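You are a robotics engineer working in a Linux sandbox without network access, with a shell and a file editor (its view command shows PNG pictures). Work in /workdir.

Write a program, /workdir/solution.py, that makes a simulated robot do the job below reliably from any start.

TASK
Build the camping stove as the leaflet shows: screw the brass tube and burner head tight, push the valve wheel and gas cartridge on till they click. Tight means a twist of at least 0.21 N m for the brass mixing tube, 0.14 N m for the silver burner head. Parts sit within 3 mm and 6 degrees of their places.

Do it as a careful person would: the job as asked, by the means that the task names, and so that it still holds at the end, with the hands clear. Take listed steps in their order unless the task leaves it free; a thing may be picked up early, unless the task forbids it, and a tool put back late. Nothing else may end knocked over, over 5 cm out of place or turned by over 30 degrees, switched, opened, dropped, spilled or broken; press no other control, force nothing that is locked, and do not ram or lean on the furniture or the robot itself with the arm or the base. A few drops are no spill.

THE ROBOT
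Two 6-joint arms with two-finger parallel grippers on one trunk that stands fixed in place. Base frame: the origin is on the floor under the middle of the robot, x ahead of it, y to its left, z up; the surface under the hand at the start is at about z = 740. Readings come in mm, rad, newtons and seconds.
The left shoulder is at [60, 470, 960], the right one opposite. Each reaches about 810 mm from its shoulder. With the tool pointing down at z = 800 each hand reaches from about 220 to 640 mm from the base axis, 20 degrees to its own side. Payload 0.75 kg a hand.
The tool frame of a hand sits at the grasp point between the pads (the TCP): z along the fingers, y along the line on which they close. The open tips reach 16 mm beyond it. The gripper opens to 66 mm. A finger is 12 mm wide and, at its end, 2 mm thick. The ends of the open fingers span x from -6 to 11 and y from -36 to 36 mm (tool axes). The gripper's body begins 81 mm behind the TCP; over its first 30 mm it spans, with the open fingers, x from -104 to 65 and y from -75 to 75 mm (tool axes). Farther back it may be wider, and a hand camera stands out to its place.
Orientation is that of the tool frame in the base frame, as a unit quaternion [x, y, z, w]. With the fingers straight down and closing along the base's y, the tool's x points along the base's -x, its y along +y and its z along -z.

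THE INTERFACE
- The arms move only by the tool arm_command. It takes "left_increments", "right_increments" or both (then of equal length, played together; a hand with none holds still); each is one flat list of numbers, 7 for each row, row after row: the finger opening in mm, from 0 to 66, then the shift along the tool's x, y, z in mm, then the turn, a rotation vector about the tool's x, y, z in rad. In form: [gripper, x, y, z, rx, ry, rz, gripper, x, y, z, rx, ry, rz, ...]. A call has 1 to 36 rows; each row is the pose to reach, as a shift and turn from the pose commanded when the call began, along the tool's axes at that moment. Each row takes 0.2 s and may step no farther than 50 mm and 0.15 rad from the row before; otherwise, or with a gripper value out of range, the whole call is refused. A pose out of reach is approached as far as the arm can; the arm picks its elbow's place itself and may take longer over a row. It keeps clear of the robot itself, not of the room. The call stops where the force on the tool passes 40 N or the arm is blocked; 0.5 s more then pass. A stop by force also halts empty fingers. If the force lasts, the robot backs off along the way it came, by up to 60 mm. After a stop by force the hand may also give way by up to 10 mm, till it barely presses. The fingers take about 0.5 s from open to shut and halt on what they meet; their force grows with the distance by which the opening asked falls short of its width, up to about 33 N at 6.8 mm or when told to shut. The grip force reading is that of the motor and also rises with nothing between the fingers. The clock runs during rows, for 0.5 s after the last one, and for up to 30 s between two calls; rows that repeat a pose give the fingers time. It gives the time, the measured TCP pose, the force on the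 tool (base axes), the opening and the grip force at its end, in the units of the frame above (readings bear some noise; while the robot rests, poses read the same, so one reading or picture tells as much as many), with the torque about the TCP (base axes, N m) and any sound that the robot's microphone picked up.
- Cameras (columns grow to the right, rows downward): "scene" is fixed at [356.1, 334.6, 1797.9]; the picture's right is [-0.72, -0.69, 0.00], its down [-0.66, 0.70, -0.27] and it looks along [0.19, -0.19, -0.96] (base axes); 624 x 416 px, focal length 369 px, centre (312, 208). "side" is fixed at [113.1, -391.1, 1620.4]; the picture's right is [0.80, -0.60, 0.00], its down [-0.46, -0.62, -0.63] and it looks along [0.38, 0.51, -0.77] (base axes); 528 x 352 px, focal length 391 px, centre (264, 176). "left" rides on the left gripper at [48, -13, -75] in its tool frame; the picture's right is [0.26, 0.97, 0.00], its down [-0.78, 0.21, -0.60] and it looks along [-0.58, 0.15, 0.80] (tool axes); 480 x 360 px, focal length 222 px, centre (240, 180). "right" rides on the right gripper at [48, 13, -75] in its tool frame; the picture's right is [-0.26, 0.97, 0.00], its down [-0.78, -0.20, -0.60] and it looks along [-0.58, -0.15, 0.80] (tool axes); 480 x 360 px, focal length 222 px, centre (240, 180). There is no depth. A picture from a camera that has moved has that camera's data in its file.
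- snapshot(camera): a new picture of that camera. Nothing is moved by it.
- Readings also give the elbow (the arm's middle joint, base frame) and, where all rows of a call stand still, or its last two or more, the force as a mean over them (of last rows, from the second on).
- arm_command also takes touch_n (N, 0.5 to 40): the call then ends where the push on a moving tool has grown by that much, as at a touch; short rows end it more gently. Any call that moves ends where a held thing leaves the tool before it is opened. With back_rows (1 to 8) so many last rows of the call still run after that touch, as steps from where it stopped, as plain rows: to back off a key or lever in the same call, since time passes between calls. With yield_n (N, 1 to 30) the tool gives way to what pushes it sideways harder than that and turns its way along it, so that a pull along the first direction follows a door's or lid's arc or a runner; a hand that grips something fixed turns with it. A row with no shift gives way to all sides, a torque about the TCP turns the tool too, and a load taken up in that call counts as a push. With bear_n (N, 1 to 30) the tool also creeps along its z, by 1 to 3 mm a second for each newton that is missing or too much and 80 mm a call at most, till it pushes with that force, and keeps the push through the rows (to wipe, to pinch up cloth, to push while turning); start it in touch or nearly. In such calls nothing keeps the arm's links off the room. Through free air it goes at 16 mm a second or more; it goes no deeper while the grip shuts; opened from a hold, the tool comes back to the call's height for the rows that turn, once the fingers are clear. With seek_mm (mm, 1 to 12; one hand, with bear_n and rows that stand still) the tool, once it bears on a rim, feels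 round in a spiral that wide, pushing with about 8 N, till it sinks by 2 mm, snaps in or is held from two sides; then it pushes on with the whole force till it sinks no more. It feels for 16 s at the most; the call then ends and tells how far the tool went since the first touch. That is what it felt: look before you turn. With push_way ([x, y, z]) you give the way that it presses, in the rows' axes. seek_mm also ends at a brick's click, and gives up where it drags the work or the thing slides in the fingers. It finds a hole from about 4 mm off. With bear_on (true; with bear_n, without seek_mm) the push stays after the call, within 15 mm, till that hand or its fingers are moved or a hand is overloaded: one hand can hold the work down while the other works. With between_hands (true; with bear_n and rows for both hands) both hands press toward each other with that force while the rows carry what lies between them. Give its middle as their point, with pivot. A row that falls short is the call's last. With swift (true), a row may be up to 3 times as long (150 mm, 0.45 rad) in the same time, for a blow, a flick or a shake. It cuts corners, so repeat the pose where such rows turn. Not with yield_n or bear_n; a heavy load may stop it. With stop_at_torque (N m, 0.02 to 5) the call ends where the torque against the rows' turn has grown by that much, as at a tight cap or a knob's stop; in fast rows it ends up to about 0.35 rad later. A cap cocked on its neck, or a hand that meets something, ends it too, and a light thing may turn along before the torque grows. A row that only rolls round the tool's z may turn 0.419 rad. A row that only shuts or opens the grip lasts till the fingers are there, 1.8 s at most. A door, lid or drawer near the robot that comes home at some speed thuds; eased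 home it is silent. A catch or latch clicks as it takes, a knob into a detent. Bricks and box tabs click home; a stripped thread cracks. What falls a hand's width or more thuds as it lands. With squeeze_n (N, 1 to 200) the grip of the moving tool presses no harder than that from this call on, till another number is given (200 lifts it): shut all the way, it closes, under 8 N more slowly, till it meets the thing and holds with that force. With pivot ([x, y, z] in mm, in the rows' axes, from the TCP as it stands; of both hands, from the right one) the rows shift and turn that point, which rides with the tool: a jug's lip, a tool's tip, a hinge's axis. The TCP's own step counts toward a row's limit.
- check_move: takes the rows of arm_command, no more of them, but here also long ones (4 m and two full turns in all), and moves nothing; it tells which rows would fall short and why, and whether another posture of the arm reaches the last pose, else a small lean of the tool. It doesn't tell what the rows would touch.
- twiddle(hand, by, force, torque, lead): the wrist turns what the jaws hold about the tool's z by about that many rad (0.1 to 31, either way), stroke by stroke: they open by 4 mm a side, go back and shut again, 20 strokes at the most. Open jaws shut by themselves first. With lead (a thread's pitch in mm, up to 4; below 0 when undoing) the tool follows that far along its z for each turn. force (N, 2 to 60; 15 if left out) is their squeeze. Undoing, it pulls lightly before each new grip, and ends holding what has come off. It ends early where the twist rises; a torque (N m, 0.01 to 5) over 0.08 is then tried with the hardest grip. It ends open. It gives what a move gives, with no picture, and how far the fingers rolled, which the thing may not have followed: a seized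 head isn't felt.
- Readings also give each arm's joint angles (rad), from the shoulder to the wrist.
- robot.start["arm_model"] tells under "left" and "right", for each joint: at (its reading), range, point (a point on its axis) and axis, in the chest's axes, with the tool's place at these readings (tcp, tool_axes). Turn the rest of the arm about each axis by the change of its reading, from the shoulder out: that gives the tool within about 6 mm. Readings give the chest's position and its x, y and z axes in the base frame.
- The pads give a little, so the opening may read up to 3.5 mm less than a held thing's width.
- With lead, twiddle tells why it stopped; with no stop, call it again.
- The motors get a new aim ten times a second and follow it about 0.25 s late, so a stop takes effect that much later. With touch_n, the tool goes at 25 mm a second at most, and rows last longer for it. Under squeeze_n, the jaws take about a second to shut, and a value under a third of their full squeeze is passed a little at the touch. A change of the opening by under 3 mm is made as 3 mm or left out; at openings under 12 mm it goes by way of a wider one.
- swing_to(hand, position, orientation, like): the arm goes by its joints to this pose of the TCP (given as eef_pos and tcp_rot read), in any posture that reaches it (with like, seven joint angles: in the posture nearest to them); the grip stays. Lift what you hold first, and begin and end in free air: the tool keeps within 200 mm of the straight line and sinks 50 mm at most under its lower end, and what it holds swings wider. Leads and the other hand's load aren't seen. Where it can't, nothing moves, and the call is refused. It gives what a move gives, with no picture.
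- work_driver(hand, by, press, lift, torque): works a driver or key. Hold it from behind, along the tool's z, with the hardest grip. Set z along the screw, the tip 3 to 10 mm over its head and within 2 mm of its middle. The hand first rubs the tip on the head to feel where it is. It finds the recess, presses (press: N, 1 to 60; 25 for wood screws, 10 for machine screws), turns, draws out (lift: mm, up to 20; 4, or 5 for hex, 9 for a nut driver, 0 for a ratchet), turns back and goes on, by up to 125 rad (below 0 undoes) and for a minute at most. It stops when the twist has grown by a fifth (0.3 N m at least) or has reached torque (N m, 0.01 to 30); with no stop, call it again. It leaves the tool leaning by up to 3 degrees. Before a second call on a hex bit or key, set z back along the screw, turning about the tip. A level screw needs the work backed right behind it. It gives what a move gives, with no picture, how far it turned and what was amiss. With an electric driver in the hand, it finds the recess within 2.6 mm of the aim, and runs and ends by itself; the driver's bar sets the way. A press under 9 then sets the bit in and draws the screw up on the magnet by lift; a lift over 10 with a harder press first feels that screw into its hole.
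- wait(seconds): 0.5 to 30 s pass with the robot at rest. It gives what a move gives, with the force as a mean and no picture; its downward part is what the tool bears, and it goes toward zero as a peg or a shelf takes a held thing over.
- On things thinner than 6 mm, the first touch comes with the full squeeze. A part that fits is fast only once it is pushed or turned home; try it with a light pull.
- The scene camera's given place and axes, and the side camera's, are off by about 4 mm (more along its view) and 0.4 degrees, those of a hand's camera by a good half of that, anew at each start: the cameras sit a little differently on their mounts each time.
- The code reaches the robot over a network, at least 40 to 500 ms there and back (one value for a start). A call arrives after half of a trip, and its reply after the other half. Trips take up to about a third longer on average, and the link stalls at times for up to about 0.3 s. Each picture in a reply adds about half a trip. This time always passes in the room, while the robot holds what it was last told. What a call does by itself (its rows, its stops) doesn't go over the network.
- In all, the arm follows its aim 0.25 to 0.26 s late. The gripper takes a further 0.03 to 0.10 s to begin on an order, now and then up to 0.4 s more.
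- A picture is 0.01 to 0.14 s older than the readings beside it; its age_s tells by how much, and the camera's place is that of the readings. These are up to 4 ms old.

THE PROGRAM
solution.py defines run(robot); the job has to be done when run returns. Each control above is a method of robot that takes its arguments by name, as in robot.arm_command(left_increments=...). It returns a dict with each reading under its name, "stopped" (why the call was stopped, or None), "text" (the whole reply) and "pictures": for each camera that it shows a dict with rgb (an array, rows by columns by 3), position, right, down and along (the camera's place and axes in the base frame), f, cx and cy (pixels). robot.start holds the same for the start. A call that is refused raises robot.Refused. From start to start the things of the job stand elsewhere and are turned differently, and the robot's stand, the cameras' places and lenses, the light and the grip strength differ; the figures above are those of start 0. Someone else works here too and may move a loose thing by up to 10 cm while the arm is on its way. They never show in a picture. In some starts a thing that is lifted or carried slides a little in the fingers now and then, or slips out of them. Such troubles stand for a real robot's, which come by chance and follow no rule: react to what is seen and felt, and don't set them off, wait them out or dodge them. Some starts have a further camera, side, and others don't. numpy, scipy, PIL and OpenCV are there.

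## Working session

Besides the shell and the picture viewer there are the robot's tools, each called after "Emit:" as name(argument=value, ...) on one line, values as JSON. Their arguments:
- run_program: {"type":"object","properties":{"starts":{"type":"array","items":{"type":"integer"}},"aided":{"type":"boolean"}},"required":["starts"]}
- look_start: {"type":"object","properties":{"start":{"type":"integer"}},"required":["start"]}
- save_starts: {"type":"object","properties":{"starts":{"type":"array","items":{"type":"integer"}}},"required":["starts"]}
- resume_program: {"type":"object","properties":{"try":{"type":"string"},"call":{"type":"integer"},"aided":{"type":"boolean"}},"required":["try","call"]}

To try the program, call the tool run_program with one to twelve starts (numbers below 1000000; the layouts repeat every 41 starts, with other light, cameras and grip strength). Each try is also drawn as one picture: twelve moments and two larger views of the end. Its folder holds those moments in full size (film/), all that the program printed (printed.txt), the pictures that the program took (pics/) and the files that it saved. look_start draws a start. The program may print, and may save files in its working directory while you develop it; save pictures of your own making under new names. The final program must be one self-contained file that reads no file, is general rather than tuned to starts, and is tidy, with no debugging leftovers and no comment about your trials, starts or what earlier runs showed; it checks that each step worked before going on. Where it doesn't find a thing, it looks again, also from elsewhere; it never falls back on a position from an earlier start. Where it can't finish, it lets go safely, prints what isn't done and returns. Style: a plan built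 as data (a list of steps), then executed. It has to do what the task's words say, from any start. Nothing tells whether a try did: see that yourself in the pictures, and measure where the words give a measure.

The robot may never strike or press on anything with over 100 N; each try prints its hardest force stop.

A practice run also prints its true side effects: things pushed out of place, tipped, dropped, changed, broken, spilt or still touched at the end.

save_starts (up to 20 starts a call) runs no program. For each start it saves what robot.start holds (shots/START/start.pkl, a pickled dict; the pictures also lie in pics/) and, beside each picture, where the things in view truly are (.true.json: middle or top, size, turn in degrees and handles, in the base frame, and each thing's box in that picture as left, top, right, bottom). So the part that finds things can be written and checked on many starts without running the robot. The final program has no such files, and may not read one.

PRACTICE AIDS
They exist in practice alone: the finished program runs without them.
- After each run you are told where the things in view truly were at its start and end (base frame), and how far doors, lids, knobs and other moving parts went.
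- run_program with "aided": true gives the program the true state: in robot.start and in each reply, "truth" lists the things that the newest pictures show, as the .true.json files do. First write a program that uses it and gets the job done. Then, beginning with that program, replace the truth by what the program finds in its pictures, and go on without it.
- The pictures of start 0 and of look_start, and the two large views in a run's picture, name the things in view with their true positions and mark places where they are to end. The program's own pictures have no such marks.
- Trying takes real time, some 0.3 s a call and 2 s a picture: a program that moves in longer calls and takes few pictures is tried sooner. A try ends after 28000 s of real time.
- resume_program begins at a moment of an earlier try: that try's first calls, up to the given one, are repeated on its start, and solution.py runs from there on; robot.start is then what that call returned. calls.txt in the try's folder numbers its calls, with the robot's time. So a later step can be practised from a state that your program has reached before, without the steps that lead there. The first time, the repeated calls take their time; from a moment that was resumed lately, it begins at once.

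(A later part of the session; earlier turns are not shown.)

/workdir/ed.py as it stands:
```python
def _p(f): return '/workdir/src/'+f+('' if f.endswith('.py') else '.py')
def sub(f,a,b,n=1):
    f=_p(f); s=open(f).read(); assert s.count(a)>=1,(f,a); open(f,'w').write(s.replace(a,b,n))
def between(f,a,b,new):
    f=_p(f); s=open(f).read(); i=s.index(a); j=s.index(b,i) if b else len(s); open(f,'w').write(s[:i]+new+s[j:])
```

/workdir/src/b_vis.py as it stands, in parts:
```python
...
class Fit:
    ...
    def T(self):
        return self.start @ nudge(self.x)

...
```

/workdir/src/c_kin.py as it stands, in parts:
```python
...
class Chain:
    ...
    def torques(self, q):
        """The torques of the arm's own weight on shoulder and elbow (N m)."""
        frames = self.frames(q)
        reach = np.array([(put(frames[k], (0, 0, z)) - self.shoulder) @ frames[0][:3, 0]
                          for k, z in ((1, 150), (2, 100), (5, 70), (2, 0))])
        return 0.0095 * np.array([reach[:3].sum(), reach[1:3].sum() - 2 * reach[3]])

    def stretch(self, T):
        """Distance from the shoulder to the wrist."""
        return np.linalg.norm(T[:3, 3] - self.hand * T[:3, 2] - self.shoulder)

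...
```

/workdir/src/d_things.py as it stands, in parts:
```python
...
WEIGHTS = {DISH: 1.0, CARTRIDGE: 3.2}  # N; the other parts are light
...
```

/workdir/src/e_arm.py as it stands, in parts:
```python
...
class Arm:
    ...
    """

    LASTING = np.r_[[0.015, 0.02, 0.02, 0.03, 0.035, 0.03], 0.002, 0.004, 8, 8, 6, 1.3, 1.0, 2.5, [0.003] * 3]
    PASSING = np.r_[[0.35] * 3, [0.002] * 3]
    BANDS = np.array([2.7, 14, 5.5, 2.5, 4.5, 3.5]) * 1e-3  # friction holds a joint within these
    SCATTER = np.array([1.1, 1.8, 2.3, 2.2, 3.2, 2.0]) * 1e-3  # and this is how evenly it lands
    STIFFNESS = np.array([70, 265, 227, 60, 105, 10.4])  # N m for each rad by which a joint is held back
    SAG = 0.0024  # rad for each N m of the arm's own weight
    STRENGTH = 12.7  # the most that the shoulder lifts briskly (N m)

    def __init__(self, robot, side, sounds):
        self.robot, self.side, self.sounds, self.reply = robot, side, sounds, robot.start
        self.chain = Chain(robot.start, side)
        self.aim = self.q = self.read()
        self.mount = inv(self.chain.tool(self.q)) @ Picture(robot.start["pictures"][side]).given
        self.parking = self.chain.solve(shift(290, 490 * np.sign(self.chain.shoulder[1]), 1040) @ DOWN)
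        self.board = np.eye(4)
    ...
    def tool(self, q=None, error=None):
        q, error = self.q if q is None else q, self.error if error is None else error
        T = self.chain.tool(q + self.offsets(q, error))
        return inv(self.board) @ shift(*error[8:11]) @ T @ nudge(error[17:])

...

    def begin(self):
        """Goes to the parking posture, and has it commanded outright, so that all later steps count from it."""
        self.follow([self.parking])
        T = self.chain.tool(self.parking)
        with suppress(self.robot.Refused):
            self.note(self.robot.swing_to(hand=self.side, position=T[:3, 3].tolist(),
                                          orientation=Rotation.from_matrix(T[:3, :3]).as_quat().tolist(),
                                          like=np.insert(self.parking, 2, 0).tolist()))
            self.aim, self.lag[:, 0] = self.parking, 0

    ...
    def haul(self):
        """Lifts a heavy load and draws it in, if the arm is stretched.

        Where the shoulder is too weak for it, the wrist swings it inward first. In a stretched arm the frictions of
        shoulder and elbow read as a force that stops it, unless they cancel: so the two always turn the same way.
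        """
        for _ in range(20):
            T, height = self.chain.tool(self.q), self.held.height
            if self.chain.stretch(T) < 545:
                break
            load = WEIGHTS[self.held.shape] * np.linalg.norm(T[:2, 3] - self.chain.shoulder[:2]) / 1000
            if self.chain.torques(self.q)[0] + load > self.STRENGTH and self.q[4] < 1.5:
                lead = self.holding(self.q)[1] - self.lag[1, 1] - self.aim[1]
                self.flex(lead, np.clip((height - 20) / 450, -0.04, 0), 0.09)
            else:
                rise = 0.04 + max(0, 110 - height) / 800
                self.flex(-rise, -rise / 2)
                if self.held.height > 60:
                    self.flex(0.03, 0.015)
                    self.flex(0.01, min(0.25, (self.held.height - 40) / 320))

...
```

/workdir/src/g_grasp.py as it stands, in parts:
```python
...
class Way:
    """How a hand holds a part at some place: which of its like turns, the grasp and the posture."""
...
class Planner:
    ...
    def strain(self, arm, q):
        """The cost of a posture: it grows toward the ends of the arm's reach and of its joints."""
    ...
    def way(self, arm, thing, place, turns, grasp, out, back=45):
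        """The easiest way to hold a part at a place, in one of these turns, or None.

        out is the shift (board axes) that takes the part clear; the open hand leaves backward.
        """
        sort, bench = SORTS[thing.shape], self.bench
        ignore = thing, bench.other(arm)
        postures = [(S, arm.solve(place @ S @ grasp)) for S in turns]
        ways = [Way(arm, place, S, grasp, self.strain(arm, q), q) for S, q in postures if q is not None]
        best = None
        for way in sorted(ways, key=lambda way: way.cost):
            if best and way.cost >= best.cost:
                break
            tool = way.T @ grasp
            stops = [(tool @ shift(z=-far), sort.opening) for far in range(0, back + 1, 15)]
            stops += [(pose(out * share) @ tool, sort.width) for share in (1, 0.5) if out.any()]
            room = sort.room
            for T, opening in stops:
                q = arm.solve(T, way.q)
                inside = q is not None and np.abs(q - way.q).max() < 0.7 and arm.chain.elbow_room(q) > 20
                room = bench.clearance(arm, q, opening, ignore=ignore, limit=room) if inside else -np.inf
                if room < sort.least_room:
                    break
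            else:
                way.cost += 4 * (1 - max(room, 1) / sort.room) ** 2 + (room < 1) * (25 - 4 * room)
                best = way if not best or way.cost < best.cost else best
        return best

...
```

```bash
cd /workdir; d=$(ls -d runs/049*); grep -E "flex|!!|TROUBLE|push|try|toward|route|cartridge n" $d/notes.txt | sed 's/(the readings.*//; s/the force on the tool passed its limit//' | cut -c1-150 | head -60
```

```text
[327]   flex -0.03 -0.04 0.09 [10.2  5.4 -5.2] [ 100.85 -278.22   48.5 ] 591.18 3.38 [1.15 0.64 0.83]
[329]   flex -0.01 -0.04 0.09 [-1.5 -1.1 -6.6] [  85.96 -284.67   50.88] 593.15 -0.12 [1.14 0.61 0.96]
[330]   flex -0.01 -0.04 0.09 [ 7.2  3.6 -8.9] [  70.98 -288.99   53.94] 595.25 -1.51 [1.14 0.57 1.09]
[332]   flex -0.0 -0.04 0.09 [-5.8 -3.6 -6. ] [  58.2  -295.12   64.06] 598.05 4.48 [1.14 0.52 1.22]
[333]   flex 0.0 -0.03 0.09 [ 1.7  0.1 -8.4] [  43.27 -302.14   66.79] 599.16 3.59 [1.14 0.49 1.33]
[335]   flex 0.0 -0.04 0.09 [10.7  6.  -4.2] [  30.39 -308.38   78.34] 600.55 12.22 [1.13 0.46 1.44]
[336]   flex -0.01 -0.02 0.09 [26.4 14.1 -5. ] [  14.8  -315.56   85.58] 601.28 16.32 [1.13 0.44 1.55]
[340]   flex -0.16 -0.08 0.0 [21.7 11.8 -3.4] [  -6.54 -325.72  198.52] 603.0 129.07 [0.96 0.39 1.76]
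[341]   flex 0.03 0.02 0.0 [-2.4 -1.  -1.3] [  -1.43 -323.16  197.16] 602.79 128.76 [0.96 0.4  1.73]
[346]   flex 0.01 0.25 0.0 [0.9 0.  0.6] [   6.6  -318.78  118.54] 592.24 50.27 [0.98 0.62 1.49]
[348]   flex -0.11 -0.06 0.0 [11.2  6.5 -7.4] [ -10.97 -326.61  177.37] 594.16 107.89 [0.9  0.59 1.64]
[349]   flex 0.03 0.02 0.0 [-7.8 -4.9 -0.8] [  -5.31 -323.92  178.74] 594.37 110.36 [0.9  0.59 1.61]
[354]   flex 0.01 0.22 0.0 [1.3 0.5 1.5] [  -4.25 -324.16  109.06] 578.78 40.52 [0.91 0.8  1.39]
[357]   flex -0.13 -0.06 0.0 [ 9.1  4.5 -9.1] [ -21.38 -331.32  175.12] 583.32 105.58 [0.82 0.74 1.57]
[358]   flex 0.03 0.02 0.0 [6.7 3.4 0.2] [ -15.49 -328.32  174.09] 582.75 105.68 [0.82 0.75 1.53]
[362]   flex 0.01 0.21 0.0 [ 0.5 -0.3  1.4] [ -19.26 -330.97  112.25] 563.2 43.79 [0.82 0.95 1.33]
[365]   flex -0.12 -0.06 0.0 [ 5.2  3.4 -9.6] [ -34.98 -337.24  174.1 ] 569.63 104.47 [0.74 0.89 1.51]
[366]   flex 0.03 0.02 0.0 [ 6.4  3.2 -0.2] [ -29.24 -334.9   173.16] 569.19 104.5 [0.74 0.9  1.47]
[370]   flex 0.01 0.2 0.0 [1.  0.1 1.4] [ -37.19 -338.86  112.37] 545.04 43.78 [0.74 1.1  1.27]
[373]   flex -0.12 -0.06 0.0 [ 5.6  3.1 -9.6] [ -52.44 -345.14  172.02] 550.47 102.45 [0.65 1.06 1.43]
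[374]   flex 0.03 0.02 0.0 [-6.8 -4.7 -0.8] [ -46.76 -342.72  172.79] 550.54 104.13 [0.65 1.06 1.4 ]
[378]   flex 0.01 0.2 0.0 [1.9 0.5 1.8] [ -57.66 -347.93  111.79] 523.26 43.34 [0.66 1.25 1.2 ]
  r cartridge n217 sup0.79 z3.4 [-3.82 13.37 -0.14  6.82  1.8  -0.11] #0
[387]   toward [0. 0.] 18.3 -> [24.71 27.64 31.62  1.53 -1.6   2.51] [ -9.9 -12.   18.2]
[389]   toward [0. 0.] 13.3 -> [26.71 26.04 27.17  1.04 -1.79  2.69] [-10.7 -12.   17.6]
  r cartridge n200 sup0.55 z7.5 [-13.66  35.93   3.24  15.99   6.09  -0.15] #1
  r cartridge n200 sup0.61 z2.9 [-13.81  36.02   5.08  16.21   6.23  -0.17] #1
[399] TROUBLE the right hand doesn't get to where it should
  r cartridge n191 sup0.73 z3.5 [-1.56 -1.01  2.65 -0.78  0.49 -0.08] #2
[414]   toward [0. 0.] 18.3 -> [ 8.37  0.29 27.94 -0.12 -1.05 -0.08] [ -9.4 -12.7   8. ]
[415]   toward [0. 0.] 13.3 -> [ 8.87  0.13 21.53 -0.14 -1.39  0.  ] [ -6.7 -12.5   7. ]
  r cartridge n192 sup0.75 z0.7 [ 0.07  0.47  0.22 -0.03 -0.18 -0.  ] #3
[418]   try 0 [0. 0.] [0. 0.] [ 0.5   0.43 11.73]
[420]   toward [0. 0.] 5.3 -> [ 1.57  0.56  6.99 -0.1  -0.12  0.13] [ -9.3 -13.4   9.2]
[422]   push 3 3.21 -> [0.79 1.11 6.   0.04 0.18 0.14] [-0.8 -8.3  8.4] [-0.56 -0.15 -0.15]
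[424]   push 8 3.5 -> [-0.51  1.49  3.65  0.33  0.35  0.17] [ 2.3 -8.8  8.6] [-0.51  0.37 -0.32]
[427]   push 11 3.5 -> [-0.51  0.95  2.52  0.15  0.3   0.09] [ -1.3 -16.5   7.5] [-0.3   0.18 -0.13]
[430]   push 14 3.5 -> [-0.28  1.2   1.45  0.18  0.25 -0.01] [ -4.7 -19.5   5.8] [ 0.2  -0.29  0.04]
  !! call 162 arm_command t=433.0 ['stopped in row 4 (right hand): the arm was blocked; the commanded pose is now the measured one']
  !! call 164 arm_command t=436.3 ['stopped in row 4 (right hand): the arm was blocked; the commanded pose is now the measured one']
  !! call 166 arm_command t=439.4 ['heard: snap', 'stopped in row 3 (right hand): the arm was blocked; the commanded pose is now the measured one']
[442]   push 2 12 -> [-0.28  1.15 -2.18  0.17  0.3   0.22] [-1.1 -6.5 15. ] [ 0.41 -0.36  0.23]
[444]   push 0 12 -> [-0.1   0.92 -2.21  0.08  0.28 -0.03] [-2.  -3.1 15.6] [-0.05 -0.85  0.12]
[445]   push 0 4 -> [-0.14  0.83 -2.3   0.03  0.2  -0.02] [-2.3 -3.3  7.8] [ 0.14 -0.62  0.15]
  r cartridge n210 sup0.82 z1.1 [ 0.41  0.36  0.19 -0.05 -0.31 -0.  ] #7
```

```bash
cd /workdir; grep -n "WEIGHTS" src/*.py; python - <<'E'
from ed import *
sub('e_arm','''            T, height = self.chain.tool(self.q), self.held.height
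            if self.chain.stretch(T) < 545:
                break
            load = WEIGHTS[self.held.shape] * np.linalg.norm(T[:2, 3] - self.chain.shoulder[:2]) / 1000
            if self.chain.torques(self.q)[0] + load > self.STRENGTH and self.q[4] < 1.5:
''','''            height = self.held.height
            if self.chain.stretch(self.chain.tool(self.q)) < 545:
                break
            if self.overload(self.q, self.held.shape) and self.q[4] < 1.5:
''')
sub('e_arm','''    def begin(self):''','''    def overload(self, q, shape):
        """By how much (N m) the shoulder is too weak to lift a part in a posture."""
        reach = np.linalg.norm(self.chain.tool(q)[:2, 3] - self.chain.shoulder[:2]) / 1000
        return max(0, self.chain.torques(q)[0] + WEIGHTS.get(shape, 0) * reach - self.STRENGTH)

    def begin(self):''')
sub('e_arm','STRENGTH = 12.7','STRENGTH = 12.8')
sub('g_grasp','''        ways = [Way(arm, place, S, grasp, self.strain(arm, q), q) for S, q in postures if q is not None]
''','''        ways = [Way(arm, place, S, grasp, self.strain(arm, q) + 15 * arm.overload(q, thing.shape), q)
                for S, q in postures if q is not None]
''')
E
cat src/a_geom.py src/b_vis.py src/d_things.py
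```

```text
src/d_things.py:100:WEIGHTS = {DISH: 1.0, CARTRIDGE: 3.2}  # N; the other parts are light
src/e_arm.py:122:            aim += self.give(q, WEIGHTS.get(self.held.shape, 0) * EZ, put(self.held.rest, self.held.shape.ball[0]))
src/e_arm.py:251:            load = WEIGHTS[self.held.shape] * np.linalg.norm(T[:2, 3] - self.chain.shoulder[:2]) / 1000
import itertools
import re
from collections import namedtuple
from contextlib import contextmanager, suppress
from functools import cached_property, lru_cache

import cv2
import numpy as np
from scipy.linalg import block_diag
from scipy.spatial import ConvexHull
from scipy.spatial.transform import Rotation

# ---------------------------------------------------------------- poses (4 x 4, mm and rad)
EX, EY, EZ = np.eye(3)
DEG = np.pi / 180


def unit(v):
    return np.asarray(v, float) / np.linalg.norm(v)


def rot(v):
    """Rotation matrix of a rotation vector."""
    return cv2.Rodrigues(np.asarray(v, float))[0]


def rotvec(R):
    return Rotation.from_matrix(R[:3, :3]).as_rotvec()


def pose(p=(0, 0, 0), R=None):
    T = np.eye(4)
    T[:3, 3] = p
    if R is not None:
        T[:3, :3] = R
    return T


def shift(x=0.0, y=0.0, z=0.0):
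    return pose((x, y, z))


def turn(axis, angle):
    return pose(R=rot(np.asarray(axis) * angle))


def nudge(x):
    """Pose of a shift x[:3] and a rotation vector x[3:6]."""
    return pose(x[:3], rot(x[3:6]))


def gap(A, B):
    """Shift and rotation vector that lead from A to B, in the axes of A."""
    D = inv(A) @ B
    return np.r_[D[:3, 3], rotvec(D)]


def inv(T):
    return pose(-T[:3, :3].T @ T[:3, 3], T[:3, :3].T)


def put(T, points):
    return np.asarray(points, float) @ T[:3, :3].T + T[:3, 3]


def wrap(a, period=2 * np.pi):
    return (a + period / 2) % period - period / 2


def ring(radius, n, z=0.0, phase=0.0):
    a = phase + np.arange(n) * 2 * np.pi / n
    return np.c_[radius * np.cos(a), radius * np.sin(a), np.full(n, z)]


def oblong(x, y, z):
    """Corners of a level rectangle with half sides x and y."""
    return np.array([[x, y, z], [-x, y, z], [-x, -y, z], [x, -y, z]], float)


# ---------------------------------------------------------------- shapes
class Shape:
    """A rigid form: edges and round sides that show, and convex blocks that hide and collide."""

    def __init__(self, step=2.5):
        self.step = step
        self.edges = np.zeros((0, 2, 3))
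        self.cones = []
        self.blocks = []
        self.skin = np.zeros((0, 3))

    def _points(self, points, tangents):
        self.edges = np.concatenate([self.edges, np.stack([points, tangents], 1)])
        return self

    def line(self, a, b):
        a, b = np.asarray(a, float), np.asarray(b, float)
        n = max(1, int(np.linalg.norm(b - a) / self.step + 0.137))
        t = (np.arange(n)[:, None] + 0.75) / (n + 0.5)
        return self._points(a + t * (b - a), np.tile(unit(b - a), (n, 1)))

    def loop(self, corners):
        for a, b in zip(corners, np.roll(corners, -1, 0)):
            self.line(a, b)
        return self

    def circle(self, radius, z):
        n = max(10, int(2 * np.pi * radius / self.step + 0.137))
        return self._points(ring(radius, n, z), ring(1, n, 0, np.pi / 2))

    def block(self, *corners):
        corners = np.vstack(corners)
        hull = ConvexHull(corners)
        middle = corners.mean(0)
        radius = np.linalg.norm(corners - middle, axis=1).max()
        planes, skin, step = list(hull.equations), [self.skin, corners], max(3.0, radius / 10)
        for face, (ends, others) in enumerate(zip(hull.simplices, hull.neighbors)):
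            for k, other in enumerate(others):
                one, two = hull.equations[[face, other]]
                if other > face and one[:3] @ two[:3] < 0.9999:
                    a, b = corners[np.delete(ends, k)]
                    skin.append(np.linspace(a, b, int(np.linalg.norm(b - a) / step) + 2)[1:-1])
                    if one[:3] @ two[:3] < -0.5:  # a plane across a sharp edge keeps distances true
                        planes.append((one + two) / np.linalg.norm((one + two)[:3]))
        self.blocks.append((np.unique(np.round(planes, 4), axis=0), middle, radius))
        self.skin = np.vstack(skin)
        return self

    def prism(self, top, foot, foot_edges=True):
        self.loop(top).block(top, foot)
        for a, b in zip(top, foot):
            self.line(a, b)
        return self.loop(foot) if foot_edges else self

    def box(self, x, y, z, foot_edges=True):
        """A box between the given pairs of bounds."""
        flat = np.array([[x[1], y[1]], [x[0], y[1]], [x[0], y[0]], [x[1], y[0]]], float)
        return self.prism(np.c_[flat, [z[1]] * 4], np.c_[flat, [z[0]] * 4], foot_edges)

    def rounded_box(self, x, y, z, r):
        """A box with rounded edges, which show only where they are its outline."""
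        low, high = np.array([x, y, z], float).T + [[r], [-r]]
        inner = np.array([[a, b, c] for a in (low[0], high[0]) for b in (low[1], high[1]) for c in (low[2], high[2])])
        for i, j in [(i, i + k) for k in (1, 2, 4) for i in range(8) if not i & k]:
            self.cones.append((inner[i], r, inner[j], r))
        return self.block(*[inner + r * np.sign(inner - inner.mean(0)) * d for d in np.eye(3)])

    def cone(self, r0, z0, r1, z1, rims=(True, True), solid=True):
        """A round piece about z, with its two rims as edges."""
        self.cones.append((np.array([0, 0, z0], float), r0, np.array([0, 0, z1], float), r1))
        for r, z, shown in ((r0, z0, rims[0]), (r1, z1, rims[1])):
            if shown:
                self.circle(r, z)
        n = 16 if max(r0, r1) < 25 else 32
        return self.block(ring(r0, n, z0), ring(r1, n, z1)) if solid else self

    def add(self, other, T=np.eye(4), edges=True):
        R = T[:3, :3]
        if edges:
            self._points(put(T, other.edges[:, 0]), other.edges[:, 1] @ R.T)
            self.cones += [(put(T, a), ra, put(T, b), rb) for a, ra, b, rb in other.cones]
        for planes, middle, radius in other.blocks:
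            n = planes[:, :3] @ R.T
            self.blocks.append((np.c_[n, planes[:, 3] - n @ T[:3, 3]], put(T, middle), radius))
        self.skin = np.vstack([self.skin, put(T, other.skin)])
        return self

    def outline(self, eye):
        """Edge points and tangents, with the outlines of the round sides as seen from eye."""
        extra = Shape(self.step)
        for a, ra, b, rb in self.cones:
            height = np.linalg.norm(b - a)
            axis = (b - a) / height
            along = (eye - a) @ axis
            out = eye - a - along * axis
            c = (ra + (rb - ra) * along / height) / max(np.linalg.norm(out), 1e-6)
            if abs(c) < 0.98:
                for sign in (1, -1):
                    d = c * unit(out) + sign * np.sqrt(1 - c * c) * np.cross(axis, unit(out))
                    extra.line(a + ra * d, b + rb * d)
        both = np.concatenate([self.edges, extra.edges])
        return both[:, 0], both[:, 1]

    def hides(self, eye, points, grow=-0.15):
        """Which of the points lie behind or in a block, grown by so many mm, as seen from eye."""
        hidden = np.zeros(len(points), bool)
        rays = points - eye
        lengths = np.linalg.norm(rays, axis=1)
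        for planes, middle, radius in self.blocks:
            radius += 2 * abs(grow)
            along = rays @ (middle - eye) / lengths
            near = np.flatnonzero(~hidden & ((middle - eye) @ (middle - eye) - along ** 2 < radius ** 2))
            if not len(near):
                continue
            start = planes[:, :3] @ eye + planes[:, 3] - grow
            slope = rays[near] @ planes[:, :3].T
            slope[np.abs(slope) < 1e-9] = 1e-9
            t = -start / slope
            enter = np.where(slope < 0, t, 0).max(1).clip(0)
            hidden[near] = enter < np.where(slope > 0, t, 1).min(1).clip(None, 1)
        return hidden

    def distance(self, points, limit):
        """How far the nearest of the points is from the blocks, up to limit; negative inside."""
        for planes, middle, radius in self.blocks:
            near = points[((points - middle) ** 2).sum(1) < (radius + max(limit, 0)) ** 2]
            if len(near):
                limit = min(limit, (near @ planes[:, :3].T + planes[:, 3]).max(1).min())
        return limit

    @cached_property
    def ball(self):
        """Middle and radius of a sphere round the blocks."""
        middle = (self.skin.min(0) + self.skin.max(0)) / 2
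        return middle, np.linalg.norm(self.skin - middle, axis=1).max()


def apart(a, A, b, B, limit):
    """The distance between the shapes a and b in the poses A and B, up to limit."""
    if np.linalg.norm(put(A, a.ball[0]) - put(B, b.ball[0])) > a.ball[1] + b.ball[1] + limit:
        return limit
    for one, other, T in ((a, b, inv(B) @ A), (b, a, inv(A) @ B)):
        points = put(T, one.skin)
        points = points[((points - other.ball[0]) ** 2).sum(1) < (other.ball[1] + max(limit, 0)) ** 2]
        if len(points):
            limit = other.distance(points, limit)
    return limit


# ---------------------------------------------------------------- pictures
class Picture:
    """A camera picture with the means to find edges in it. Camera axes: right, down, along."""

    def __init__(self, shot):
        self.rgb = np.asarray(shot["rgb"])[..., :3]
        self.f = float(shot["f"])
        self.centre = np.array([shot["cx"] - 0.5, shot["cy"] - 0.5])
        axes = np.array([shot["right"], shot["down"], shot["along"]], float).T
        self.given = pose(shot["position"], Rotation.from_matrix(axes).as_matrix())
        self.size = np.array(self.rgb.shape[1::-1])
        self.smooth = cv2.GaussianBlur(self.rgb.astype(np.float32), (0, 0), 0.6)
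        grey = self.rgb.mean(2).astype(np.float32)
        self.grain = float(np.median(np.abs(cv2.Laplacian(grey, cv2.CV_32F)))) / 3
        self._maps = {}

    def project(self, points):
        return self.centre + self.f * points[..., :2] / np.maximum(points[..., 2:], 1.0)

    def ray(self, pixel):
        return np.r_[(np.asarray(pixel) - self.centre) / self.f, 1.0]

    def sample(self, pixels, image=None):
        pixels = pixels.astype(np.float32)
        image = self.smooth if image is None else image
        return cv2.remap(image, pixels[..., 0], pixels[..., 1], cv2.INTER_LINEAR,
                         borderMode=cv2.BORDER_REPLICATE)

    def faint(self, brightness):
        """The change per pixel that is half way to a clear edge."""
        return 1.0 + 0.7 * self.grain + 0.035 * brightness

    def edge_maps(self, blur):
        """Edge evidence for 8 directions of the edge's normal, spread over blur pixels."""
        if blur not in self._maps:
            gx, gy = (cv2.Sobel(self.smooth, cv2.CV_32F, dx, 1 - dx) / 8 for dx in (1, 0))
            xx, xy, yy = (gx * gx).mean(2), (gx * gy).mean(2), (gy * gy).mean(2)
            angle = 0.5 * np.arctan2(2 * xy, xx - yy)
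            power = xx + yy
            power /= power + (1.5 * self.faint(self.smooth.mean(2))) ** 2
            maps = []
            for k in range(8):
                m = (power * np.cos(angle - k * np.pi / 8) ** 8).astype(np.float32)
                m = cv2.GaussianBlur(m, (0, 0), blur) - cv2.GaussianBlur(m, (0, 0), 3 * blur + 3)
                maps.append(m)
            self._maps[blur] = np.array(maps)
        return self._maps[blur]

    def evidence(self, pixels, normals, blur):
        """The evidence for edges with these normals (edge, 2) at these pixels (edge, 2, trial)."""
        bins = np.rint(np.arctan2(normals[:, 1], normals[:, 0]) * 8 / np.pi).astype(int) % 8
        u, v = (np.rint(pixels[:, k]).astype(int).clip(0, self.size[k] - 1) for k in (0, 1))
        return self.edge_maps(blur)[bins[:, None], v, u]

    def edges_across(self, pixels, normals, reach):
        """Offsets and strengths (0 to 1) of the edges along each normal; strength 0 where none."""
        offsets = np.arange(-reach - 1, reach + 1.01, 0.5)
        tangents = normals[:, ::-1] * [1, -1]
        base = pixels[:, None] + offsets[:, None] * normals[:, None]
        profile = sum(self.sample(base + t * tangents[:, None]) for t in (-1.6, -0.8, 0, 0.8, 1.6)) / 5
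        change = np.sqrt(((profile[:, 2:] - profile[:, :-2]) ** 2).mean(2))
        a, b, c = change[:, :-2], change[:, 1:-1], change[:, 2:]
        peak = (b > a) & (b >= c)
        where = offsets[2:-2] + 0.25 * (c - a) / np.maximum(2 * b - a - c, 1e-6) * peak
        strength = b ** 2 / (b ** 2 + self.faint(profile[:, 2:-2].mean(2)) ** 2)
        nearby = cv2.dilate(b, np.ones((1, 11), np.uint8))
        return where, strength * peak * (b / np.maximum(nearby, 1e-6))


class Fit:
    """Fits a shape to the edges in a picture.

    The shape's pose in the camera is T @ nudge(x), where x is expected near zero with the
    covariance prior. screens lists what may hide it, as (shape, pose in the camera, margin).
    """

    def __init__(self, picture, shape, T, prior, screens=()):
        self.picture, self.shape, self.start, self.screens = picture, shape, T, screens
        self.prior = self.cov = prior
        self.stiffness = np.linalg.inv(prior)
        self.x = np.zeros(6)
        self.support, self.count = 0.0, 0

    @property
    def T(self):
        return self.start @ nudge(self.x)

    @property
    def surprise(self):
        """How many standard deviations the result lies from what was expected."""
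        return np.sqrt(self.x @ self.stiffness @ self.x)

    @property
    def merit(self):
        return self.support * (self.count > 20) - 0.005 * self.surprise

    def visible(self):
        """The edge points in view, with their tangents."""
        picture, T = self.picture, self.T
        eye = inv(T)[:3, 3]
        points, tangents = self.shape.outline(eye)
        local = put(T, points)
        pixels = picture.project(local)
        keep = (local[:, 2] > 25) & (pixels > 4).all(1) & (pixels < picture.size - 5).all(1)
        keep &= np.abs((tangents @ T[:3, :3].T * local).sum(1)) < 0.97 * np.linalg.norm(local, axis=1)
        # Far edges are thinned to about one point in two pixels.
        density = np.minimum(1, self.shape.step * picture.f / local[keep, 2] / 2)
        keep[keep] = np.diff(np.floor(np.r_[0, np.cumsum(density)])) > 0
        keep[keep] = ~self.shape.hides(eye, points[keep])
        for other, S, margin in self.screens:
            back = inv(S)
            keep[keep] = ~other.hides(back[:3, 3], put(back, local[keep]), margin)
        self.count = int(keep.sum())
        return points[keep], tangents[keep]

    def linear(self, points, tangents):
        """The points' pixels, the normals of their edges, and how the pixels move with x."""
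        project, T = self.picture.project, self.T
        pixels = project(put(T, points))
        along = project(put(T, points + 0.01 * tangents)) - pixels
        normals = along[:, ::-1] * [1, -1] / np.maximum(np.linalg.norm(along, axis=1)[:, None], 1e-9)
        slopes = [project(put(self.start @ nudge(self.x + d), points)) - pixels for d in 1e-5 * np.eye(6)]
        return pixels, normals, np.stack(slopes, -1) / 1e-5

    def search(self, tries=600, blurs=(10, 6, 3, 1.5)):
        """Random search over the prior, from coarse to fine, for the most edge evidence."""
        rng = np.random.default_rng(1)
        scatter = self.prior
        for blur in blurs:
            pixels, normals, slopes = self.linear(*self.visible())
            if self.count < 8:
                break
            if np.median(np.einsum("nij,jk,nik->n", slopes, self.prior, slopes)) < (0.7 * blur) ** 2:
                continue
            pick = rng.permutation(len(pixels))[:300]
            origin = self.x
            for _ in range(4):
                trial = rng.multivariate_normal(self.x, scatter, tries, method="eigh")
                trial[0] = self.x
                at = pixels[pick, :, None] + slopes[pick] @ (trial - origin).T
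                score = self.picture.evidence(at, normals[pick], blur).sum(0) * blur / 2
                score -= 0.02 * np.einsum("ni,ij,nj->n", trial, self.stiffness, trial)
                best = trial[np.argsort(-score)[:tries // 16]]
                self.x = best[0]
                away = best - self.x
                scatter = 0.8 * away.T @ away / len(best) + 0.2 * scatter
            scatter = scatter + 0.01 * self.prior
        return self

    def refine(self, widths=(2, 1.4, 1, 0.7, 0.7)):
        """Robust least squares on the nearest edges, in ever narrower bands."""
        for n, width in enumerate(widths):
            if n % 2 == 0:
                seen = self.visible()
            if self.count < 8:
                self.x, self.cov, self.support = np.zeros(6), self.prior, 0.0
                break
            pixels, normals, slopes = self.linear(*seen)
            where, strength = self.picture.edges_across(pixels, normals, np.ceil(2.5 * width + 1))
            J, step = np.einsum("ni,nij->nj", normals, slopes), np.zeros(6)
            for _ in range(4):
                like = (strength * np.exp(-0.5 * ((where - (J @ step)[:, None]) / width) ** 2)) ** 2
                total = like.sum(1) + 1e-9
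                share = total / (total + 0.1)
                weight = share * 0.3 / width ** 2
                self.cov = np.linalg.inv(self.stiffness + J.T @ (weight[:, None] * J))
                step = self.cov @ (J.T @ (weight * (like * where).sum(1) / total) - self.stiffness @ self.x)
            self.x = self.x + step
            self.support = share.mean()
        return self


# ---------------------------------------------------------------- the things (mm)
# The board's frame has its origin on the board under the stove's boss; the racks lie toward +y.
def spun(*profile, rims=None, step=1.5):
    """A round shape from (radius, height) pairs; rims tells which of them show as edges."""
    shape = Shape(step)
    rims = rims or [1] * len(profile)
    for k, ((r0, z0), (r1, z1)) in enumerate(zip(profile, profile[1:])):
        if z1 > z0:
            shape.cone(r0, z0, r1, z1, (False, False))
    for (r, z), shown in zip(profile, rims):
        if shown:
            shape.circle(r, z)
    return shape


def plate(outline, half, pieces):
    """A flat part in the x-z plane, made of convex pieces of its outline."""
    shape = Shape(2.0)
    front, back = (np.insert(np.array(outline, float), 1, y, axis=1) for y in (half, -half))
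    for piece in pieces:
        shape.block(front[piece], back[piece])
    for a, b in zip(front, back):
        shape.line(a, b)
    return shape.loop(front).loop(back)


def socket(T, half, mouth, floor):
    """A socket of the dish, whose mouth has the pose T."""
    top = put(T, oblong(*half, 0))
    foot = top - np.outer((top[:, 2] - floor) / T[2, 2], T[:3, 2])
    return Shape(2.0).prism(top, foot).loop(put(T, oblong(*mouth, 0)))


PETAL_RACKS = [shift(50, 125 + 40 * k) for k in range(6)]
ARM_RACKS = [shift(-95, 190 + 50 * k) for k in range(3)]
PETAL_MOUTHS = [turn(EZ, (30 + 60 * k) * DEG) @ shift(53.45, 0, 13.9) @ turn(EY, 17 * DEG) @ turn(EZ, np.pi / 2)
                for k in range(6)]
ARM_MOUTHS = [turn(EZ, 120 * k * DEG) @ shift(39.6, 0, 14.55) for k in range(3)]


def racks_shape():
    """What is fixed on the board: the stove's nest, the cartridge's rails and the racks."""
    shape = Shape(2.5)
    shape.loop(oblong(66.7, 66.7, 12.45)).loop(oblong(66.7, 66.7, 0)).loop(oblong(56.5, 56.5, 12.45))
    wall = Shape().block(*[oblong(66.7, 5.1, z) + [0, 61.6, 0] for z in (0, 12.45)])
    for k in range(4):
        shape.add(wall, turn(EZ, k * np.pi / 2))
    for x in (93, 137):
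        shape.block(*[oblong(3, 55.5, z) + [x, -245, 0] for z in (0, 6)])
    for racks, x, y, z in ((PETAL_RACKS, 14.56, 6.44, 10.36), (ARM_RACKS, 13.66, 7.0, 11.3)):
        for T in racks:
            shape.add(Shape().box((-x, x), (-y, y), (0, z)), T)
    return shape


def body_shape():
    shape = Shape(2.5).rounded_box((-54, 54), (-54, 54), (0, 38.44), 3.85)
    shape.prism(ring(19.26, 3, 49.2, np.pi / 2), ring(19.26, 3, 38.44, np.pi / 2))
    shape.add(spun((3.67, 49.2), (3.67, 62.7)))
    shape.rounded_box((-13.7, 13.7), (-70, -51), (17.5, 37.1), 1.2)
    shape.rounded_box((-16.8, 16.8), (-107.7, -67.4), (15.6, 52.4), 1.2)
    shape.add(spun((2.9, 52.4), (2.9, 62.5)), shift(y=-94.1))
    return shape.add(spun((22.2, 107.7), (22.2, 120.9), step=2.5), shift(z=33.3) @ turn(EX, np.pi / 2))


def dish_shape():
    """+x points to a corner of the three-cornered hole."""
    shape = spun((64, 0), (64, 3.53), (27.07, 3.53), (27.07, 12), step=2.0).loop(ring(22.7, 3, 12))
    for T in ARM_MOUTHS:
        shape.add(socket(T, (11.9, 4.88), (9.9, 2.87), 3.53))
    for T in PETAL_MOUTHS:
        shape.add(socket(T, (12.45, 4.38), (10.54, 2.33), 3.53))
    return shape


def petal_shape():
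    half = [(9, 0), (9, 11.94), (19.93, 11.94), (29.52, 39.8), (21.93, 53.58), (14.65, 58.08)]
    return plate(half + [(-x, z) for x, z in half[::-1]], 1.0, [[0, 1, 10, 11], list(range(2, 10))])


def pot_arm_shape():
    """+x points to the long end."""
    outline = [(-7.93, 0), (7.93, 0), (7.93, 54.6), (33.9, 60.5), (33.9, 68.4), (-12.9, 68.4),
               (-12.9, 54.6), (-7.93, 54.6)]
    return plate(outline, 1.5, [[0, 1, 2, 7], [2, 3, 4, 5, 6]])


RACKS, BODY, DISH, PETAL, POT_ARM = racks_shape(), body_shape(), dish_shape(), petal_shape(), pot_arm_shape()
BOARD = Shape(2.5).add(Shape(6).box((-165, 165), (-500, 380), (-15, 0), False)).add(RACKS)
TUBE = spun((16, 0), (16, 2.66), (9.8, 2.66), (9.8, 26), (5.4, 26), (5.4, 35))
HEAD = spun((21.1, 0.3), (21.1, 10.8), (12, 13.3), rims=[1, 1, 0])
WHEEL = spun((12.5, 0), (12.5, 14.45), (10.7, 16.85))
CARTRIDGE = spun((16.6, 0), (16.6, 8.6), (26, 13.6), (32, 20.6), (32.5, 29.6), (32.5, 184.6),
                 rims=[1, 1, 0, 0, 1, 1], step=3.0)
CARTRIDGE.circle(32.5, 39.2).circle(32.5, 150.2).circle(32.5, 165.6).circle(32.5, 180.3)  # the label's bands
TABLE = Shape().block(*[oblong(500, 900, z) for z in (-15, -60)])
LEAFLET = Shape().block(oblong(100, 330, -15) + [275, 0, 0], oblong(50, 330, 280) + [345, 0, 0])
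WEIGHTS = {DISH: 1.0, CARTRIDGE: 3.2}  # N; the other parts are light


@lru_cache(None)
def finger_shape(opening):
    """Both fingers, in the tool's frame."""
    shape = Shape()
    tip = [(x, y, 17) for x in (-2.5, 9) for y in (0, 2)]
    root = [(-26, 5, -48), (18, 4, -35), (-22, 25, -38), (16, 25, -36), (-26, 25, -75), (20, 25, -75), (-26, 6, -75)]
    knuckle = [(x, y, z) for x, z in ((16, -33), (27, -44), (27, -60), (16, -75)) for y in (4, 25)]
    for side in (1, -1):
        for corners in (tip + root, knuckle):
            shape.block((np.array(corners) + [0, opening / 2, 0]) * [1, side, 1])
    return shape


@lru_cache(None)
def hand_shape(opening, margin=0):
    """The fingers with the rail, motors and cameras behind them, the latter grown by a margin."""
    shape = Shape().add(finger_shape(opening))
    for xs, y, zs in (((-26, 18), 76, (-72, -100)), ((-42, 24), 26, (-100, -215)),
                      ((-107, -40), 25, (-95, -140)), ((18, 65), 27, (-69, -96))):
        xs, zs = np.add(xs, (-margin, margin)), np.add(zs, (margin, -margin))
        shape.block([(x, side * (y + margin), z) for x in xs for side in (1, -1) for z in zs])
    return shape
```

```bash
cd /workdir; grep -H -E "TROUBLE.*slipped" runs/*/notes.txt | sed 's/notes.txt//; s/runs.//' | cut -c1-120; for r in 03 04; do ls -d runs/$r* | cut -c6-8 | uniq -c | tr '\n' ' '; done
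```

```text
035_start121/:[309] TROUBLE the dish slipped out of the right hand
035_start84/:[311] TROUBLE the dish slipped out of the right hand
036_start134/:[389] TROUBLE the dish slipped out of the right hand
036_start145/:[1786] TROUBLE the cartridge slipped out of the right hand
036_start145/:[1890] TROUBLE the cartridge slipped out of the right hand
039_start523/:[358] TROUBLE the dish slipped out of the right hand
040_start520/:[574] TROUBLE the cartridge slipped out of the right hand
041_start419/:[358] TROUBLE the cartridge slipped out of the right hand
046_start647/:[452] TROUBLE the dish slipped out of the right hand
046_start649/:[496] TROUBLE the tube slipped out of the left hand
046_start651/:[694] TROUBLE the tube slipped out of the left hand
      4 030       4 031      12 032       1 033       1 034      12 035      12 036       1 037      12 038      12 039      10 040       6 041       1 042       1 043       1 044       1 045      12 046       2 047       1 048       1 049 
```

```bash
cd /workdir; for s in 046_start649 046_start651 046_start647; do echo == $s; grep -B7 -A9 -E "TROUBLE.*slipped" runs/$s/notes.txt | cut -c1-150 | head -20; done; ls -d runs/03[5-9]*/ runs/04[0-6]*/ | wc -l; grep -l "STEP petal 6" runs/03*/notes.txt runs/04*/notes.txt | wc -l
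```

```text
== 046_start649
  l tube n181 sup0.55 z0.7 [ 0.03 -0.03 -0.11  0.19 -0.02 -0.  ] #47
  l look n52 sup0.76 z0.8 [ 0.16  0.06  0.17  0.   -0.04 -0.02] #48
  l tube n182 sup0.58 z0.6 [-0.17  0.05  0.03  0.15 -0.12  0.01] #48
[491] pick left tube gap 19.0 off [ 0.32  0.19 -0.79 -0.05 -0.13 -0.13]
[493] lifted 17.51 19.0
[493] direct 0.0 stretch 509.83 tilt 0.13 lean 0.0
  !! call 167 arm_command t=495.5 ['stopped in row 6 (left hand): the held thing left the tool; the commanded pose is now the measured one']
[496] TROUBLE the tube slipped out of the left hand
CHECKPOINT tube+ call 167
[496] STEP tube
  - board n981 sup0.66 z0.2 [ 0.01  0.02  0.03 -0.   -0.   -0.  ] #49
  - board n631 sup0.64 z0.1 [-0.01 -0.03  0.02 -0.   -0.   -0.  ] #50
[506] spots tube [ -82.   -108.      0.97] [ -82.   -104.      0.91]
[506] spots head [-106.    -40.      1.72] [-106.    -36.      1.62]
[506] spots wheel [  46.   -154.      1.98] [  46.   -152.      1.78] [200.   480.     0.77] [260.   480.     0.61]
  l look n165 sup0.68 z1.9 [ 0.48  0.4  -0.37 -0.09  0.02  0.03] #51
  l tube n196 sup0.62 z0.6 [-0.6  -0.41 -0.08 -0.01 -0.03  0.  ] #51
== 046_start651
  l look n119 sup0.86 z1.5 [-0.32  0.44 -0.14  0.03 -0.01  0.13] #74
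  l tube n223 sup0.81 z1.2 [-0.23  0.18 -0.05 -0.09 -0.33  0.  ] #74
  l look n60 sup0.88 z0.4 [-0.17  0.01  0.01  0.01  0.02  0.  ] #75
  l tube n190 sup0.75 z0.8 [ 0.12 -0.2   0.02  0.05 -0.23 -0.01] #75
  l look n42 sup0.86 z0.5 [ 0.02  0.05  0.09  0.    0.03 -0.01] #76
  l tube n187 sup0.74 z0.6 [ 0.31 -0.2  -0.05  0.09 -0.11 -0.01] #76
[693] pick left tube gap 18.5 off [ 0.38  0.18 -0.51 -0.4   0.03  0.13]
[694] TROUBLE the tube slipped out of the left hand
CHECKPOINT tube+ call 262
[699] STEP tube
  - board n736 sup0.71 z0.2 [-0.03 -0.01 -0.05  0.    0.   -0.01] #77
  - board n848 sup0.63 z0.0 [ 0.01  0.    0.01 -0.    0.    0.  ] #78
[715] spots tube [-132.   -140.      1.22] [-134.  -154.     0.9] [  80.   -212.      0.26]
[715] spots head [  38.   -184.      1.81] [  38.   -180.      1.67]
[715] spots wheel [-104.   -258.      2.01] [-104.   -256.      1.84] [246.   480.     0.89] [-168.    234.      0.46]
  l look n176 sup0.85 z1.3 [-0.44  0.4   0.11  0.11  0.    0.09] #79
  l tube n206 sup0.06 z1.3 [-1.59  0.85 -0.01 -0.01 -0.01 -0.  ] #79
== 046_start647
  r dish n964 sup0.67 z2.4 [ 0.05 -0.21  0.57 -0.1  -0.23  0.03] #48
  r look n55 sup0.79 z0.8 [-0.08  0.11 -0.01 -0.05  0.06  0.04] #49
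  r dish n868 sup0.69 z0.3 [-0.02  0.15 -0.04 -0.02 -0.03 -0.02] #49
  r look n56 sup0.74 z0.5 [-0.17 -0.02 -0.04  0.01  0.03  0.04] #50
  r dish n835 sup0.69 z0.9 [-0.07 -0.14  0.18  0.03  0.04 -0.  ] #50
[449] pick right dish gap 52.8 off [-0.74  0.33  0.97  0.4  -0.47 -0.06]
  !! call 140 arm_command t=451.6 ['stopped in row 6 (right hand): the held thing left the tool; the commanded pose is now the measured one']
[452] TROUBLE the dish slipped out of the right hand
CHECKPOINT dish+ call 143
[457] STEP dish
  - board n987 sup0.67 z0.1 [ 0.01 -0.    0.02 -0.   -0.   -0.  ] #51
  - board n461 sup0.73 z0.0 [ 0.07 -0.02 -0.01 -0.    0.    0.  ] #52
[463] spots dish [ -84.   -434.      1.17] [ -86.   -428.      1.16] [-260.     52.      0.55] [-200.     -6.      0.25]
[463] spots tube [  16.   -236.      1.91] [  20.   -242.      1.87] [ 158.   -266.      0.29] [  80.   -262.      0.29]
[463] spots head [ -68.   -172.      1.63] [ -68.   -166.      1.61]
[463] spots wheel [-130.   -104.      1.89] [-132.   -104.      1.87] [-260.     50.      0.62] [ -54.   -400.      0.55]
  r look n110 sup0.81 z0.7 [-0.15  0.12  0.26 -0.   -0.02 -0.04] #53
81
46
```

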